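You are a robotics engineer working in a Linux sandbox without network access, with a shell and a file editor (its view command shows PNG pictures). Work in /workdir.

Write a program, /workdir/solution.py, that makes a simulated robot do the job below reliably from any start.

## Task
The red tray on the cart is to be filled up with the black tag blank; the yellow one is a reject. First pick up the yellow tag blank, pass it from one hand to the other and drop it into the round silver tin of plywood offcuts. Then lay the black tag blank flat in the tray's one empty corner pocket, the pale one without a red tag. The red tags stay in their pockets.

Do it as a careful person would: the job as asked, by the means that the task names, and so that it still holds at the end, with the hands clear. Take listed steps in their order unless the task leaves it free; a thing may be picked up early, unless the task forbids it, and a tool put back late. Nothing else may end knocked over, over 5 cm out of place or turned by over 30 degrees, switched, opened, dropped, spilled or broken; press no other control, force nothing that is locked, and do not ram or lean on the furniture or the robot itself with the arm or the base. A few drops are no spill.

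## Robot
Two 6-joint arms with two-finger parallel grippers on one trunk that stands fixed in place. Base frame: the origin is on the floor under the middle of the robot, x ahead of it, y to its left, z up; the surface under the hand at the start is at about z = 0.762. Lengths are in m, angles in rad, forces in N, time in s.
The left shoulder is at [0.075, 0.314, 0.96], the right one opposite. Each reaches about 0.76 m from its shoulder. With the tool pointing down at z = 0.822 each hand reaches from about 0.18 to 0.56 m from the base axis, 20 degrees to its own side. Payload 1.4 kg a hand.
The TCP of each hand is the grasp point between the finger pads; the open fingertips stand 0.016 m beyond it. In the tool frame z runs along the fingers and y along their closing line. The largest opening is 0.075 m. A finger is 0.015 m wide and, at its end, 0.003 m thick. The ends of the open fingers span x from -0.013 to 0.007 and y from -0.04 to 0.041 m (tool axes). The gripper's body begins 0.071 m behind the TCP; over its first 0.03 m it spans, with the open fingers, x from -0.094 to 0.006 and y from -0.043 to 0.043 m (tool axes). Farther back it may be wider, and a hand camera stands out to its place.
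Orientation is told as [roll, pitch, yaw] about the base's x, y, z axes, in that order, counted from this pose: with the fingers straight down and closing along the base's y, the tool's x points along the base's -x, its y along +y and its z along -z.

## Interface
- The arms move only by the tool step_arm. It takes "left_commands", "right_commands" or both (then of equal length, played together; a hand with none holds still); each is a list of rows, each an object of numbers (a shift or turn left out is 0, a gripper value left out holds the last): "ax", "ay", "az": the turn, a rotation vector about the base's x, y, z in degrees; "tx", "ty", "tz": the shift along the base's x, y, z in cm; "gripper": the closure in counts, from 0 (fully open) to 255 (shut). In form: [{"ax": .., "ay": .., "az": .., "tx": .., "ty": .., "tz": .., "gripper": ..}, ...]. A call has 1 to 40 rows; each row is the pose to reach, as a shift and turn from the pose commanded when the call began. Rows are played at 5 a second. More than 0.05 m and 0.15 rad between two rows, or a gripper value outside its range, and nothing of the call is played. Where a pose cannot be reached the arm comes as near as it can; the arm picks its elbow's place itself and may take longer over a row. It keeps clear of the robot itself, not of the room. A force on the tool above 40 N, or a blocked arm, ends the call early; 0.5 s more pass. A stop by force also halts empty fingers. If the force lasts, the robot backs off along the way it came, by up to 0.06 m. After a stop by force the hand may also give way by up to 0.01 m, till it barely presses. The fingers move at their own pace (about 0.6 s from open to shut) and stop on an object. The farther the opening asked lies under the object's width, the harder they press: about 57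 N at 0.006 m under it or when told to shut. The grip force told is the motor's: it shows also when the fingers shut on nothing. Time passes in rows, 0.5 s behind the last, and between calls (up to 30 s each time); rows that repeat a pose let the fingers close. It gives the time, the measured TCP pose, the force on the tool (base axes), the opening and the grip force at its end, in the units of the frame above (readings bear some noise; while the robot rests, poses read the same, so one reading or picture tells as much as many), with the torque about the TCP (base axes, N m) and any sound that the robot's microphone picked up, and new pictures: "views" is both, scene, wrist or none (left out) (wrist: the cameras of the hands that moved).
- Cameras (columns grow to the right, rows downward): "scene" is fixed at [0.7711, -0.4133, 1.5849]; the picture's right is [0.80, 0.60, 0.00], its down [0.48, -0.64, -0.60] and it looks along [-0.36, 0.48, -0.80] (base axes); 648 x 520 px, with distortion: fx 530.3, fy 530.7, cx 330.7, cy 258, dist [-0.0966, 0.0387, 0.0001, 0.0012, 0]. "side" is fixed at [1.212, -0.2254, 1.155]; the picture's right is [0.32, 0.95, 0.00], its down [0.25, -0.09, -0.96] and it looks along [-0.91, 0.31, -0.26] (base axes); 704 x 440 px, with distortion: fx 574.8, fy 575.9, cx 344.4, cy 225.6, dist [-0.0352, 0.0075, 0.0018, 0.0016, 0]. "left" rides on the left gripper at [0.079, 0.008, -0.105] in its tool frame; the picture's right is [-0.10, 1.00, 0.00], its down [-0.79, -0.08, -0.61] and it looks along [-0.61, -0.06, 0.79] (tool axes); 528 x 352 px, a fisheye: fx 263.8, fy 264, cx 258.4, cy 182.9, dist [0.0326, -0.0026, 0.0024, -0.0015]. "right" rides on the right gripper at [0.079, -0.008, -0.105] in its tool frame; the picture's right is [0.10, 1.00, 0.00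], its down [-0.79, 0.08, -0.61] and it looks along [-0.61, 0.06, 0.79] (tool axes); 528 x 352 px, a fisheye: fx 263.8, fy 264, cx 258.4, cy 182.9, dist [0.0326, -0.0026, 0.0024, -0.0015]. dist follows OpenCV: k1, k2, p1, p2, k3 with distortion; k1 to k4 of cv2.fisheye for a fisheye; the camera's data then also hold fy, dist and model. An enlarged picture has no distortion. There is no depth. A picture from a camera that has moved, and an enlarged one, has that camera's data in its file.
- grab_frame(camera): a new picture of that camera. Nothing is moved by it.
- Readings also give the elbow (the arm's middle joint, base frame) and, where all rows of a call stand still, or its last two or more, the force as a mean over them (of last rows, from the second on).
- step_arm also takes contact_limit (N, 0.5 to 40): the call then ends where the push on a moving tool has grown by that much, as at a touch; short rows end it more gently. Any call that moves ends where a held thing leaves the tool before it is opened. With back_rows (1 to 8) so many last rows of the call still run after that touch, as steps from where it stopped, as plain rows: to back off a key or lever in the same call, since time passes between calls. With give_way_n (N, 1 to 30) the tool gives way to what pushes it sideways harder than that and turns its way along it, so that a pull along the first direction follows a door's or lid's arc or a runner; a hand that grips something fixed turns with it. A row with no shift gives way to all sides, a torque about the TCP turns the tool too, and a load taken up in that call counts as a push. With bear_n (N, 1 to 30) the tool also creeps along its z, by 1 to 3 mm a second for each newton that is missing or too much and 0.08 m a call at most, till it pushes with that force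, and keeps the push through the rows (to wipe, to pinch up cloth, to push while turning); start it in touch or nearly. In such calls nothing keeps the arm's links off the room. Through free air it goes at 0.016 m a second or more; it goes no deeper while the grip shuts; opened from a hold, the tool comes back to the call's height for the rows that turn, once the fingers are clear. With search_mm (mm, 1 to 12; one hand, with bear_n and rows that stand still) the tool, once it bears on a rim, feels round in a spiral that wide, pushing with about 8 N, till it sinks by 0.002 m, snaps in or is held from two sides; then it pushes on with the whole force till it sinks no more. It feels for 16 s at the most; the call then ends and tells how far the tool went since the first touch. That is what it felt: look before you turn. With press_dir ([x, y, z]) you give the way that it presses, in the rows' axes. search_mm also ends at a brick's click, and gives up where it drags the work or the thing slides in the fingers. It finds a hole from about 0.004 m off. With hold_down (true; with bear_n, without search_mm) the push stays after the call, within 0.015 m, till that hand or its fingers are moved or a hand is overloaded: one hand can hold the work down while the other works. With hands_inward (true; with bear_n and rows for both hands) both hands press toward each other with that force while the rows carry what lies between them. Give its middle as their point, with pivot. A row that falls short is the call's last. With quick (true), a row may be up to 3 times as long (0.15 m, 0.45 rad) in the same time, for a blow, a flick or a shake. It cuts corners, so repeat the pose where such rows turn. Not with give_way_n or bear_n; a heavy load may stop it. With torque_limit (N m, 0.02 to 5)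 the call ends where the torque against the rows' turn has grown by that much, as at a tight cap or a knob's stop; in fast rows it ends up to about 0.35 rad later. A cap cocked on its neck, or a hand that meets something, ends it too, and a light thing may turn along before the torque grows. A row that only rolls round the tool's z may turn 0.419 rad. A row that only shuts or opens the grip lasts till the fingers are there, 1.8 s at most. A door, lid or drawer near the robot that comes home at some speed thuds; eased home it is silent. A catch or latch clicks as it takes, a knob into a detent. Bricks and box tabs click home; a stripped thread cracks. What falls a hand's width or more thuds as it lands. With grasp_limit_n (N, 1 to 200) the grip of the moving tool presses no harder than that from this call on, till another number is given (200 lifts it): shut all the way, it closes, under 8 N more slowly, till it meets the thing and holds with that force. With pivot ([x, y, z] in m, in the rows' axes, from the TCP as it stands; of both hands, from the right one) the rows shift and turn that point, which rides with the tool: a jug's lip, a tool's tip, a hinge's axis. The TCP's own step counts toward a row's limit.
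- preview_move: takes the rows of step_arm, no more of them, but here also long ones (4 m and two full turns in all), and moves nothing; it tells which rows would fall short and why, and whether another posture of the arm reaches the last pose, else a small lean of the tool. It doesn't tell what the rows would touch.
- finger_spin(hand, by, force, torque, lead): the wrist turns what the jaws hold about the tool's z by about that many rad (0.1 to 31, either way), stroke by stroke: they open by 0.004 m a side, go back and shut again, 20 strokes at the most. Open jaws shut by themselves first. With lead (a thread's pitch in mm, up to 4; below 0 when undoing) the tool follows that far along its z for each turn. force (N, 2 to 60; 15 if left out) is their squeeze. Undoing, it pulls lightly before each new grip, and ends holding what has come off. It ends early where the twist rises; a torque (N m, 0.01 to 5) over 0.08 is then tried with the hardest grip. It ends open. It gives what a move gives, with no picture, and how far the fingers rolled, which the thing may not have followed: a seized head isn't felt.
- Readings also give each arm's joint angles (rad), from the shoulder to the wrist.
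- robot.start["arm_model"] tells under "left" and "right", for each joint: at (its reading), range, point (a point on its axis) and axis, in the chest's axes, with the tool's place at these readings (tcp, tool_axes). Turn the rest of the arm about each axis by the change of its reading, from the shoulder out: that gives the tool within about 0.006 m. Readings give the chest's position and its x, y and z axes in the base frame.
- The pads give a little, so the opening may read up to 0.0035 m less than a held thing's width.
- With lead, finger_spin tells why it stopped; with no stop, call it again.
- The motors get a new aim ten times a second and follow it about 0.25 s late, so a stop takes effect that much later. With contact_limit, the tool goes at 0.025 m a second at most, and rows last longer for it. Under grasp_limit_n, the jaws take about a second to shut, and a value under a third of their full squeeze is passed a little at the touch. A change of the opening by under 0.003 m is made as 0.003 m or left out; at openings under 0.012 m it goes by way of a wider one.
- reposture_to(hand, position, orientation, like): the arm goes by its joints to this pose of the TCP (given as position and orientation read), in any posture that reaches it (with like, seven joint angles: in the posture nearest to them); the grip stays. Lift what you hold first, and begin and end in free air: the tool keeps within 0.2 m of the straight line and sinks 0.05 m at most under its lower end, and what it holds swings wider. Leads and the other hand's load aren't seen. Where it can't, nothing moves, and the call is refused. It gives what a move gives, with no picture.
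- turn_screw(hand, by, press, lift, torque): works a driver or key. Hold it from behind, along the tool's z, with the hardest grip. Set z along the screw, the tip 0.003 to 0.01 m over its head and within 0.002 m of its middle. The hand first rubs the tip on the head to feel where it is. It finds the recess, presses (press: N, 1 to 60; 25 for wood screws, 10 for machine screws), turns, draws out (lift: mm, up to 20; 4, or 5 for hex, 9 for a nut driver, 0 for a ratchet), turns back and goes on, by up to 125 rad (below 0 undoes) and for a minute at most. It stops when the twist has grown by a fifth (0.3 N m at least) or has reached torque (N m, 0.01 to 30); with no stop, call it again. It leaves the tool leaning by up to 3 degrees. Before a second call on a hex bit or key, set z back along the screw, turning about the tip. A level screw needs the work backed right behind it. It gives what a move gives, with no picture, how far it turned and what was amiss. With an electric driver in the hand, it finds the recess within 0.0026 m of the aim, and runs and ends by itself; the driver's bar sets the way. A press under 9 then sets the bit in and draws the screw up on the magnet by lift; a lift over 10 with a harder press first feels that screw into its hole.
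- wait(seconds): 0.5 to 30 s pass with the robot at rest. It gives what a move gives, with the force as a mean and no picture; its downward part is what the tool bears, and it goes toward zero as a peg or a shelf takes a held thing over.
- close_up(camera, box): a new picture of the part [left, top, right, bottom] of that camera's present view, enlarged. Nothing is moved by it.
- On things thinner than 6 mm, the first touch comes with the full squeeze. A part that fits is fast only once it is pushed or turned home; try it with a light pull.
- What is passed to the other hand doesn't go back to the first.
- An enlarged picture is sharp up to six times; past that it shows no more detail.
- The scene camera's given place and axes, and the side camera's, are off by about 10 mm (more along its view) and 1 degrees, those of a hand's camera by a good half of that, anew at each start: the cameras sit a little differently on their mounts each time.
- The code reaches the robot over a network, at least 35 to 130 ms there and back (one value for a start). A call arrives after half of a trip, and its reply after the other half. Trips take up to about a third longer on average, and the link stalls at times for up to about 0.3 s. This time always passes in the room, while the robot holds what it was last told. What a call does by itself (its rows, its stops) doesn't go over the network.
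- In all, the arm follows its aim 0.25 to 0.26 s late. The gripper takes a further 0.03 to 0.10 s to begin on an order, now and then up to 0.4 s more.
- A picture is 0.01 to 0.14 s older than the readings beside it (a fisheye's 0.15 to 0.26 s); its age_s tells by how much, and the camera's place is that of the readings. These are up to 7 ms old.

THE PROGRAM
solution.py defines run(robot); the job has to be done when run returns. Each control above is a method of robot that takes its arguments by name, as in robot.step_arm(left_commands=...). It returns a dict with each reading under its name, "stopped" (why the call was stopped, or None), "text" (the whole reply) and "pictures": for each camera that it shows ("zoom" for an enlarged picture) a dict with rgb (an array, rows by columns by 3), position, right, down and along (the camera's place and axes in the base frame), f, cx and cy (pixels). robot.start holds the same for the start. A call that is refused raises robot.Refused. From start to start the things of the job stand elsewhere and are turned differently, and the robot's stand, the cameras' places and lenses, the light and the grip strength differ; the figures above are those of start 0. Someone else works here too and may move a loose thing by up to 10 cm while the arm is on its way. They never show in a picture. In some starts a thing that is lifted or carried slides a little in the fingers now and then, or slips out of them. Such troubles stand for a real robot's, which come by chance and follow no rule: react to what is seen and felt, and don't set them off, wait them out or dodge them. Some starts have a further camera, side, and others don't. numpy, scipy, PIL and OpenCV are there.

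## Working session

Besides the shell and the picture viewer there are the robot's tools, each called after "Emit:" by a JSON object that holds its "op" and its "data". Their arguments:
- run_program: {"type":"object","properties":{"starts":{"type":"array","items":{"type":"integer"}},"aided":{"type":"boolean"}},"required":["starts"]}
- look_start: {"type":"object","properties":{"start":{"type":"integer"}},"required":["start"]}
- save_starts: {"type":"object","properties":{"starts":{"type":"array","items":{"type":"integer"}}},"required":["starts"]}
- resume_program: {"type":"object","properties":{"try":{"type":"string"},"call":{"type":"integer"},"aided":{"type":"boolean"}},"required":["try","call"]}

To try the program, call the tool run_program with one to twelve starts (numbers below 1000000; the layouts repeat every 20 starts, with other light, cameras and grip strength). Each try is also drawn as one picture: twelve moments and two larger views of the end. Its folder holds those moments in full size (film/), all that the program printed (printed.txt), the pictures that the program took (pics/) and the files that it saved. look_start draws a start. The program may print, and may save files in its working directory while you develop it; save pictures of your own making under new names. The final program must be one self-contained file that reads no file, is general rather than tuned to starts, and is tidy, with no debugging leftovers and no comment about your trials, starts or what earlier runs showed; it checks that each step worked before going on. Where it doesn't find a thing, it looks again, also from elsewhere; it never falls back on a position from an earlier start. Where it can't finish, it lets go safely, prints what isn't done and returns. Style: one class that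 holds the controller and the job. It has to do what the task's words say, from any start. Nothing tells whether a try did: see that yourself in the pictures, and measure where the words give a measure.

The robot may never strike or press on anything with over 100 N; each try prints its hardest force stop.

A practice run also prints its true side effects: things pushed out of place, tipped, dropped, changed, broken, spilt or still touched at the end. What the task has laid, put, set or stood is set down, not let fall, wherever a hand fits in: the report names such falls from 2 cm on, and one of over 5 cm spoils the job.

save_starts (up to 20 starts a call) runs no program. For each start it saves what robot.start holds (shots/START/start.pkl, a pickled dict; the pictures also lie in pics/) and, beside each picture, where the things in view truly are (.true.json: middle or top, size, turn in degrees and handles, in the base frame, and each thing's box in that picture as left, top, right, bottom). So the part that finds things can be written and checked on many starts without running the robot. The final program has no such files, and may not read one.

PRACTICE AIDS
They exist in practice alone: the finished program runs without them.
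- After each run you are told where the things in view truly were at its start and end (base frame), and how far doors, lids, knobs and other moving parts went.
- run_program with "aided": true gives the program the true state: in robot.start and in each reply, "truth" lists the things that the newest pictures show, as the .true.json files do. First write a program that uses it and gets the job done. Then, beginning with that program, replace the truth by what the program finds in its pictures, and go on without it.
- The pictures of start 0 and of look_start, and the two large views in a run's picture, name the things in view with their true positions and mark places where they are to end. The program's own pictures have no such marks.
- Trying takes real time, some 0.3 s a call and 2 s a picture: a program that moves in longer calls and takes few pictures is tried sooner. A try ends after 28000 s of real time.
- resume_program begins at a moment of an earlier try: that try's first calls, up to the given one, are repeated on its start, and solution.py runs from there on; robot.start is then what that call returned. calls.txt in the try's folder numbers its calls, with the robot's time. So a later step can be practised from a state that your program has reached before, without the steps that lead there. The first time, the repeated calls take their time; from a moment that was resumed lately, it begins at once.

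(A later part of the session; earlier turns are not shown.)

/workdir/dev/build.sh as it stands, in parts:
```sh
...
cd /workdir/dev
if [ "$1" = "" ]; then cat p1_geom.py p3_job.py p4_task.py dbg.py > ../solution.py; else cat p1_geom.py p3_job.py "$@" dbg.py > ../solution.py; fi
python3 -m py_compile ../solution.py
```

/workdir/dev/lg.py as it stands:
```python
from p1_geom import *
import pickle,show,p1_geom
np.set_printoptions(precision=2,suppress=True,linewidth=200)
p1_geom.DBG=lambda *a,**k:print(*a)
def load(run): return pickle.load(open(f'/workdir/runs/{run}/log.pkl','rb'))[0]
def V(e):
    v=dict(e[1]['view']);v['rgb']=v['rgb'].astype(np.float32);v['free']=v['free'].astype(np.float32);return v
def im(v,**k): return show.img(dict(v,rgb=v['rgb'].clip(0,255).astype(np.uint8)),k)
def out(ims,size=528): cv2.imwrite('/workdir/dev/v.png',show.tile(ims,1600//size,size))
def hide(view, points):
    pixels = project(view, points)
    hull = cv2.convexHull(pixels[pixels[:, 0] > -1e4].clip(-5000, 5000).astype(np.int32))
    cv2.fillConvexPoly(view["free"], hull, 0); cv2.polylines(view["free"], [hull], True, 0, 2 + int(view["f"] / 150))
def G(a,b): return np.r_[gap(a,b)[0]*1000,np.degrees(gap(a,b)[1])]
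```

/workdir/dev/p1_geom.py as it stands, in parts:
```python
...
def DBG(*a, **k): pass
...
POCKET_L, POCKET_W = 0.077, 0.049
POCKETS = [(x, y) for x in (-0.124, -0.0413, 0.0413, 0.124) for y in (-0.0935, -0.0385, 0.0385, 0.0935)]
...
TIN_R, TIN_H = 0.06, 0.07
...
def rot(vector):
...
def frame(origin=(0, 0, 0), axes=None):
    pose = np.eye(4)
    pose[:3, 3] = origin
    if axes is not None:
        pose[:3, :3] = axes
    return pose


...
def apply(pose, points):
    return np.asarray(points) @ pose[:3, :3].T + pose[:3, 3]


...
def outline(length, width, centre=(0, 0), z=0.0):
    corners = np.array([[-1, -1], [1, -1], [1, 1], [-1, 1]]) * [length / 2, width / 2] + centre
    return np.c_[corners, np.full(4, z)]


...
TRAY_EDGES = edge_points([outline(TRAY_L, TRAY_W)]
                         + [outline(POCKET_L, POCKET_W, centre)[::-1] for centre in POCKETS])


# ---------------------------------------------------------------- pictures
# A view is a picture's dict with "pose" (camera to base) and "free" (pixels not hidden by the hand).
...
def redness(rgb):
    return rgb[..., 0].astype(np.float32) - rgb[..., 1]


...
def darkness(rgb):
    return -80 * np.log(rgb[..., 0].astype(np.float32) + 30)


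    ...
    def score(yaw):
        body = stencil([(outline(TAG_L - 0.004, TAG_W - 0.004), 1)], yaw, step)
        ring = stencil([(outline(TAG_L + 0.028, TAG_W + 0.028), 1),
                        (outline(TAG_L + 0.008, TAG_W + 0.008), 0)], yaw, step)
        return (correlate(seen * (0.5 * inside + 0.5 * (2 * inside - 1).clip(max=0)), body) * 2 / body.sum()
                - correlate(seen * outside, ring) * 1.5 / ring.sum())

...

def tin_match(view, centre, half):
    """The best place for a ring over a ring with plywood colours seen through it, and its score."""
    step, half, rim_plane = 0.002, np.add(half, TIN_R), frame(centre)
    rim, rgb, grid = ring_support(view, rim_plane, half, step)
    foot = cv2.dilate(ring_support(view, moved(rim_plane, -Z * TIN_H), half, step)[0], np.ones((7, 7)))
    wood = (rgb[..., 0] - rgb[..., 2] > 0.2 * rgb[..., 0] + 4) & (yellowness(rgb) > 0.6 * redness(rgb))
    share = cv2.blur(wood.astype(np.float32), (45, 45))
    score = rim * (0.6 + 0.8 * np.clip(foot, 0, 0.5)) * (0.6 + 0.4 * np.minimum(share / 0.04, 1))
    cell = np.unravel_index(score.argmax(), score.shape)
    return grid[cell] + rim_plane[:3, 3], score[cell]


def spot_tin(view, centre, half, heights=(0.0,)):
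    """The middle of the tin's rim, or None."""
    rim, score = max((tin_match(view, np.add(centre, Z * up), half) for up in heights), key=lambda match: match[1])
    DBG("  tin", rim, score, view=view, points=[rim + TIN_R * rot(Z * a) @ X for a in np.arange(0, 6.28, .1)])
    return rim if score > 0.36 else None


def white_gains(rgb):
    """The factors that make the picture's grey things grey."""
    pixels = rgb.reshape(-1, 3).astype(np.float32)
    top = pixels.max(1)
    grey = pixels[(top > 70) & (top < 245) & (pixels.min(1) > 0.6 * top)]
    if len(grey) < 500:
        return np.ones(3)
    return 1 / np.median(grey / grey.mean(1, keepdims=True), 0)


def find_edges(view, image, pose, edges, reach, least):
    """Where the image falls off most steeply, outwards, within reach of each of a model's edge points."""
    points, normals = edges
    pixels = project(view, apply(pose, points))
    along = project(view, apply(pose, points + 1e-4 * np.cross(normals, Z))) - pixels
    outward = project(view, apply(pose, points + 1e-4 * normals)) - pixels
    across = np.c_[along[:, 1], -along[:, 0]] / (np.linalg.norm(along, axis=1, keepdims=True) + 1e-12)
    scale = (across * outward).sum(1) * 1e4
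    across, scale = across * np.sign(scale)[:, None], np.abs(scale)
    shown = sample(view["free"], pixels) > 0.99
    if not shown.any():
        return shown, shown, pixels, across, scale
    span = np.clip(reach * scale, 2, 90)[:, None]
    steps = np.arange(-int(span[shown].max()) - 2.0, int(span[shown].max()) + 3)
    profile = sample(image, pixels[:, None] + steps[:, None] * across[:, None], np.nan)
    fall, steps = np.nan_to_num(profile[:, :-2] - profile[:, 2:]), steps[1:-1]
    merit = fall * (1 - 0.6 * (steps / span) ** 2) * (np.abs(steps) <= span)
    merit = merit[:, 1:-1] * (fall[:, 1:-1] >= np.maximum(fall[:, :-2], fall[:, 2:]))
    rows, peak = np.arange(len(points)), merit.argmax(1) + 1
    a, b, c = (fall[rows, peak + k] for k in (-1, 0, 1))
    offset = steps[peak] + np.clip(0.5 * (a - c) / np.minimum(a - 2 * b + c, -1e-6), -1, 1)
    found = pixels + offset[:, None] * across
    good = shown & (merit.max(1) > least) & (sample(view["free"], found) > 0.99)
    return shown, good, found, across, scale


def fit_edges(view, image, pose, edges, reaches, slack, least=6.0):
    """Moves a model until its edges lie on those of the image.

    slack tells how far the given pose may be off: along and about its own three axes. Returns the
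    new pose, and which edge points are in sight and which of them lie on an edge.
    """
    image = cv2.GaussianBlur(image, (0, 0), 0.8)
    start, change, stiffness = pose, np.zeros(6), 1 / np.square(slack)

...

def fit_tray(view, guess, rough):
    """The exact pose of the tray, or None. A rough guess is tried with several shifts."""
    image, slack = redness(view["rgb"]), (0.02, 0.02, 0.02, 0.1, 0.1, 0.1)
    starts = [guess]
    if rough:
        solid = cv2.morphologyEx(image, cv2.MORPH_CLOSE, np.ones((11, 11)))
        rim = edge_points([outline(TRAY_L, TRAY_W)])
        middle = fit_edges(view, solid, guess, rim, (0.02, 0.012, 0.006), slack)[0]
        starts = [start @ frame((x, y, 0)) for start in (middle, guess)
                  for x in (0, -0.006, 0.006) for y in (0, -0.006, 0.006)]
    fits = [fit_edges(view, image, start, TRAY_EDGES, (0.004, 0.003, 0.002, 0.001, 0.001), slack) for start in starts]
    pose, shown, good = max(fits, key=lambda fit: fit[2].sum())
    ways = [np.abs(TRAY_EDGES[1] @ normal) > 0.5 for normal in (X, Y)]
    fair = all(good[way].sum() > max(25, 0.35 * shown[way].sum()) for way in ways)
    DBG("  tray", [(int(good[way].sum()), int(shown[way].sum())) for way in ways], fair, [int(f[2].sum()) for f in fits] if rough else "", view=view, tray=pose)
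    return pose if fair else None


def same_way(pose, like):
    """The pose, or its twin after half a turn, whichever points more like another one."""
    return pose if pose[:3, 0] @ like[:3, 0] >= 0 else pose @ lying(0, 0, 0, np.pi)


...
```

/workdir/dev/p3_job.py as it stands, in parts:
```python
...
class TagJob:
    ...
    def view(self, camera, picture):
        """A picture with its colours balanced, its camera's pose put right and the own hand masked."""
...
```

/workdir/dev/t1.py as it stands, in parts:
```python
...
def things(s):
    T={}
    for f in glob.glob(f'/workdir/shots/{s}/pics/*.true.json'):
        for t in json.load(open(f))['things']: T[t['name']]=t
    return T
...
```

View /workdir/dev/v.png

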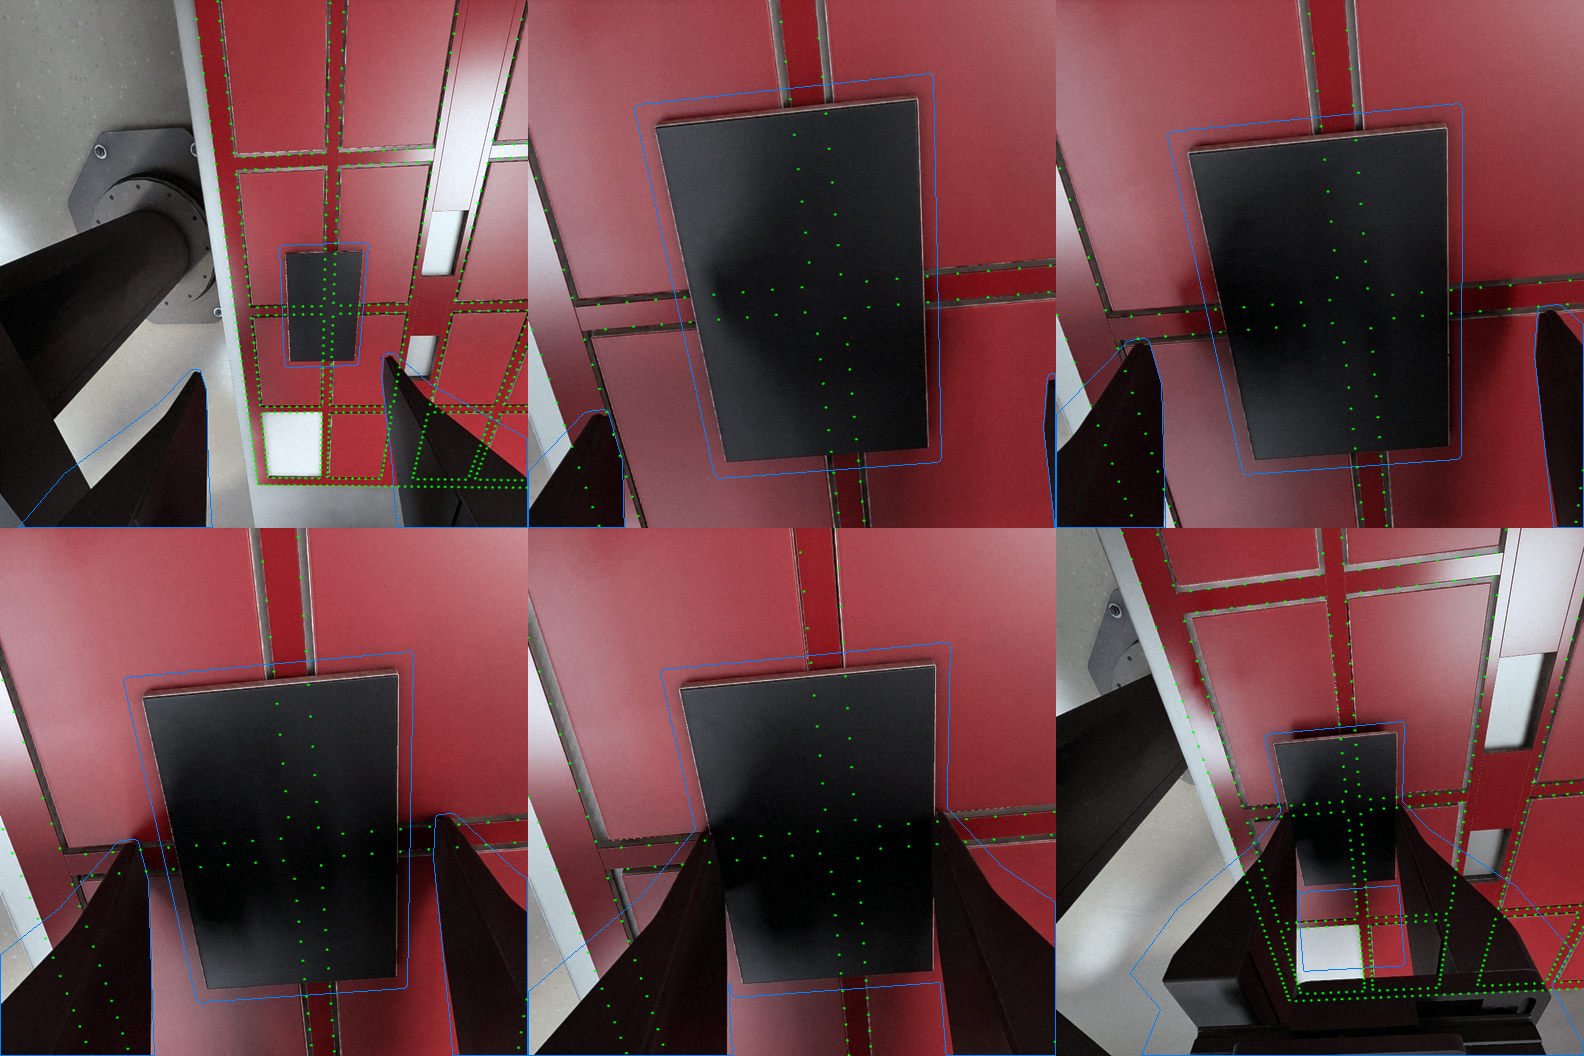

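```bash
cd /workdir/dev; python3 - <<'E'
s=open('p1_geom.py').read()
s=s.replace('''                         + [outline(POCKET_L, POCKET_W, centre)[::-1] for centre in POCKETS])
''','''                         + [outline(POCKET_L, POCKET_W, centre)[::-1] for centre in POCKETS])
SPOKES = np.array([rot(Z * angle) @ X for angle in np.radians(np.arange(0, 360, 3))])
RIM_EDGES = (TIN_R * SPOKES, SPOKES)
''')
s=s.replace('''def find_edges(view, image, pose, edges, reach, least):
    """Where the image falls off most steeply, outwards, within reach of each of a model's edge points."""''','''def find_edges(view, image, pose, edges, reach, least, either):
    """Where the image falls most steeply, outwards (or either way), within reach of a model's edge points."""''')
s=s.replace('''    merit = fall * (1 - 0.6''','''    if either:
        fall = np.abs(fall)
    merit = fall * (1 - 0.6''')
s=s.replace("def fit_edges(view, image, pose, edges, reaches, slack, least=6.0):","def fit_edges(view, image, pose, edges, reaches, slack, least=6.0, either=False):")
s=s.replace("edges, reach, least)\n        if good.sum()","edges, reach, least, either)\n        if good.sum()")
a=s.index('def spot_tin'); b=s.index('def white_gains')
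s=s[:a]+s[b:]
s=s.replace("def tin_match(view, centre, half):","def spot_tin(view, centre, half):")
s=s.replace('''    """The best place for a ring over a ring with plywood colours seen through it, and its score."""''','''    """The rough pose of the tin's rim, or None: a ring over a ring, with plywood colours seen through it."""''')
s=s.replace('''    return grid[cell] + rim_plane[:3, 3], score[cell]
''','''    DBG("  spot tin", grid[cell] + centre, score[cell])
    return frame(grid[cell] + centre) if score[cell] > 0.36 else None
''')
a=s.index('def fit_tray'); b=s.index('def same_way')
s=s[:a]+'''def fit_tray(view, guess, span=0.007):
    """The exact pose of the tray, or None. Its ribs are alike, so shifts of the guess up to span are tried."""
    image, slack, reaches = redness(view["rgb"]), (0.02, 0.02, 0.02, 0.1, 0.1, 0.1), (0.004, 0.003, 0.002, 0.001, 0.001)
    best = fit_edges(view, image, guess, TRAY_EDGES, reaches, slack)
    for way, most in ((Y, span), (X, span), (Y, 0.007)):
        shifts = [sign * size for size in np.arange(0.007, most + 0.001, 0.007) for sign in (1, -1)]
        fits = [fit_edges(view, image, best[0] @ frame(way * shift), TRAY_EDGES, reaches, slack) for shift in shifts]
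        best = max([best] + fits, key=lambda fit: fit[2].sum())
    pose, shown, good = best
    ways = [np.abs(TRAY_EDGES[1] @ normal) > 0.5 for normal in (X, Y)]
    fair = all(good[way].sum() > max(25, 0.4 * shown[way].sum()) for way in ways)
    DBG("  tray", [(int(good[way].sum()), int(shown[way].sum())) for way in ways], fair, view=view, tray=pose)
    return pose if fair else None


def fit_tin(view, guess):
    """The exact pose of the tin's rim, or None. The guess is tried nearer and farther, too."""
    image, eye = -darkness(view["rgb"][..., 1:]), view["pose"][:3, 3]
    slack, reaches = (0.02, 0.02, 0.02, 0.1, 0.1, 0.001), (0.01, 0.006, 0.004, 0.002, 0.001)
    starts = [frame(eye + (guess[:3, 3] - eye) * scale + guess[:3, :3] @ shift, guess[:3, :3])
              for scale in (1, 0.92, 1.08) for shift in 0.007 * np.array([0 * X, X, Y, -X, -Y])]
    fits = [fit_edges(view, image, start, RIM_EDGES, reaches, slack, 3.0, True) for start in starts]
    pose, shown, good = max(fits, key=lambda fit: fit[2].sum())
    fair = good.sum() > max(55, 0.7 * shown.sum()) and pose[2, 2] > 0.97
    DBG("  tin", pose[:3, 3] * 1000, np.degrees(pose[:2, 2]), good.sum(), shown.sum(), fair, [int(f[2].sum()) for f in fits], view=view, points=apply(pose, RIM_EDGES[0]))
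    return pose if fair else None


'''+s[b:]
open('p1_geom.py','w').write(s)
E
cat > t2.py <<'E'
from lg import *
import time
L=load('010_start1');ims=[]
for i in (32,33,35,36):
    v=V(L[i]);t0=time.time()
    g=spot_tin(v,np.array((.40,-.26,.832)),.16)
    if g is None: g=frame((.42,-.26,.82))
    f=fit_tin(v,g);print(time.time()-t0,L[i][2]['right_position'],L[i][2]['right_wrist_force'],L[i][2]['right_grip_width'])
    ims.append(im(v,points=apply(f if f is not None else g,RIM_EDGES[0])))
out(ims,400)
E
python3 t2.py
```

```text
  spot tin [ 0.39 -0.24  0.83] 0.49957911967327673
  tin [ 405.06 -247.01  808.89] [ 1.07 -1.29] 80 120 False [47, 48, 42, 10, 49, 46, 62, 13, 18, 25, 54, 54, 80, 27, 37]
0.11842513084411621 [0.387, -0.2551, 0.9636] [4.4, -0.3, 2.0] 0.0021
  spot tin [ 0.39 -0.24  0.83] 0.37888405003831266
  tin [ 414.01 -251.48  808.43] [ 4.42 -2.99] 66 106 False [28, 24, 38, 33, 46, 24, 27, 36, 32, 27, 37, 66, 34, 34, 17]
0.1024332046508789 [0.3851, -0.2452, 0.9007] [0.9, -1.0, 1.5] 0.0021
  spot tin [ 0.39 -0.25  0.83] 0.3276508080702804
  tin [ 428.69 -259.96  808.04] [ 7.96 -3.59] 74 76 True [41, 40, 40, 48, 40, 39, 35, 14, 16, 39, 40, 40, 39, 74, 25]
0.1032247543334961 [0.4065, -0.2506, 0.8189] [2.7, 0.9, 4.4] 0.0021
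  spot tin [ 0.38 -0.24  0.83] 0.46549566303712836
  tin [ 394.75 -253.02  813.17] [ 3.37 -0.96] 85 120 True [47, 48, 48, 46, 48, 48, 49, 85, 48, 48, 48, 50, 51, 18, 79]
0.10721135139465332 [0.399, -0.2545, 0.9225] [0.5, 0.5, -2.7] 0.0202
```

View /workdir/dev/v.png

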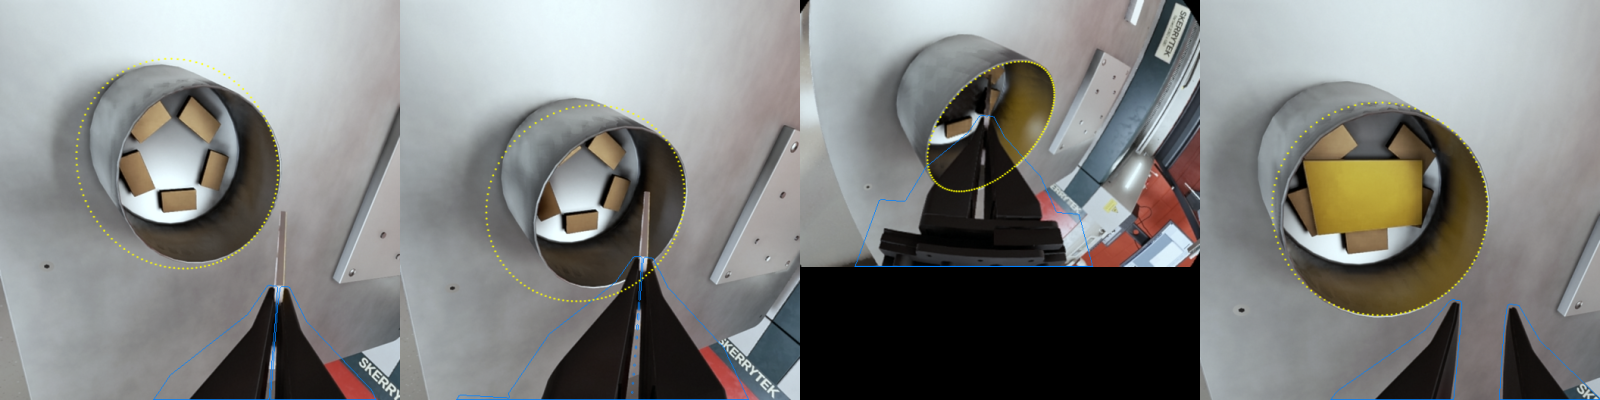

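```bash
cd /workdir/dev; cat > t2.py <<'E'
from lg import *
import time,t1
print(t1.things(1)['offcut tin'], t1.things(1)['plywood offcut'])
L=load('010_start1');ims=[]
p1_geom.DBG=lambda *a,**k:None
for i in (32,33,35,36):
    v=V(L[i]);t0=time.time();best=[]
    for z in (0.832,.817,.802,.787):
        g=spot_tin(v,np.array((.40,-.26,z)),.16)
        if g is None: continue
        f=fit_tin(v,g)
        if f is not None:
            sh,go=fit_edges(v,-darkness(v["rgb"][..., 1:]),f,RIM_EDGES,(.001,),(0.02, 0.02, 0.02, 0.1, 0.1, 0.001),3,True)[1:]
            best.append((go.sum(),f));print(i,z,g[:3,3]*1000,f[:3,3]*1000,np.degrees(f[:2,2]),go.sum(),sh.sum())
    f=max(best,key=lambda b:b[0])[1] if best else frame((.42,-.26,.81))
    ims.append(im(v,points=np.vstack([apply(f,RIM_EDGES[0]),apply(f,RIM_EDGES[0]-Z*.07)])))
out(ims,400)
E
python3 t2.py
```

```text
{'name': 'offcut tin', 'centre': [0.42, -0.254, 0.797], 'size': [0.12, 0.12, 0.07], 'yaw': -10.0, 'tilt': 0, 'foot_top_z': [0.762, 0.832], 'box': [9, 149, 74, 222]} {'name': 'plywood offcut', 'centre': [0.396, -0.23, 0.769], 'size': [0.03, 0.018, 0.006], 'yaw': -136.0, 'tilt': 0, 'foot_top_z': [0.766, 0.772]}
32 0.817 [ 400. -244.  817.] [ 410.394 -249.7    806.515] [ 7.285 -3.282] 104 120
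32 0.802 [ 408. -248.  802.] [ 410.378 -249.69   806.567] [ 7.303 -3.298] 104 120
32 0.787 [ 418. -250.  787.] [ 410.425 -249.717  806.414] [ 7.246 -3.248] 104 120
33 0.802 [ 416. -252.  802.] [ 418.164 -253.163  806.894] [ 7.64  -3.247] 103 106
33 0.787 [ 428. -254.  787.] [ 418.186 -253.18   806.841] [ 7.619 -3.23 ] 103 106
35 0.802 [ 426. -256.  802.] [ 428.843 -260.007  807.838] [ 7.87  -3.623] 74 76
36 0.832 [ 380. -244.  832.] [ 394.75  -253.015  813.172] [ 3.371 -0.96 ] 87 120
36 0.817 [ 390. -250.  817.] [ 398.409 -255.746  811.431] [ 7.286 -2.901] 98 120
36 0.802 [ 398. -256.  802.] [ 398.431 -255.715  811.446] [ 7.337 -2.869] 96 120
```

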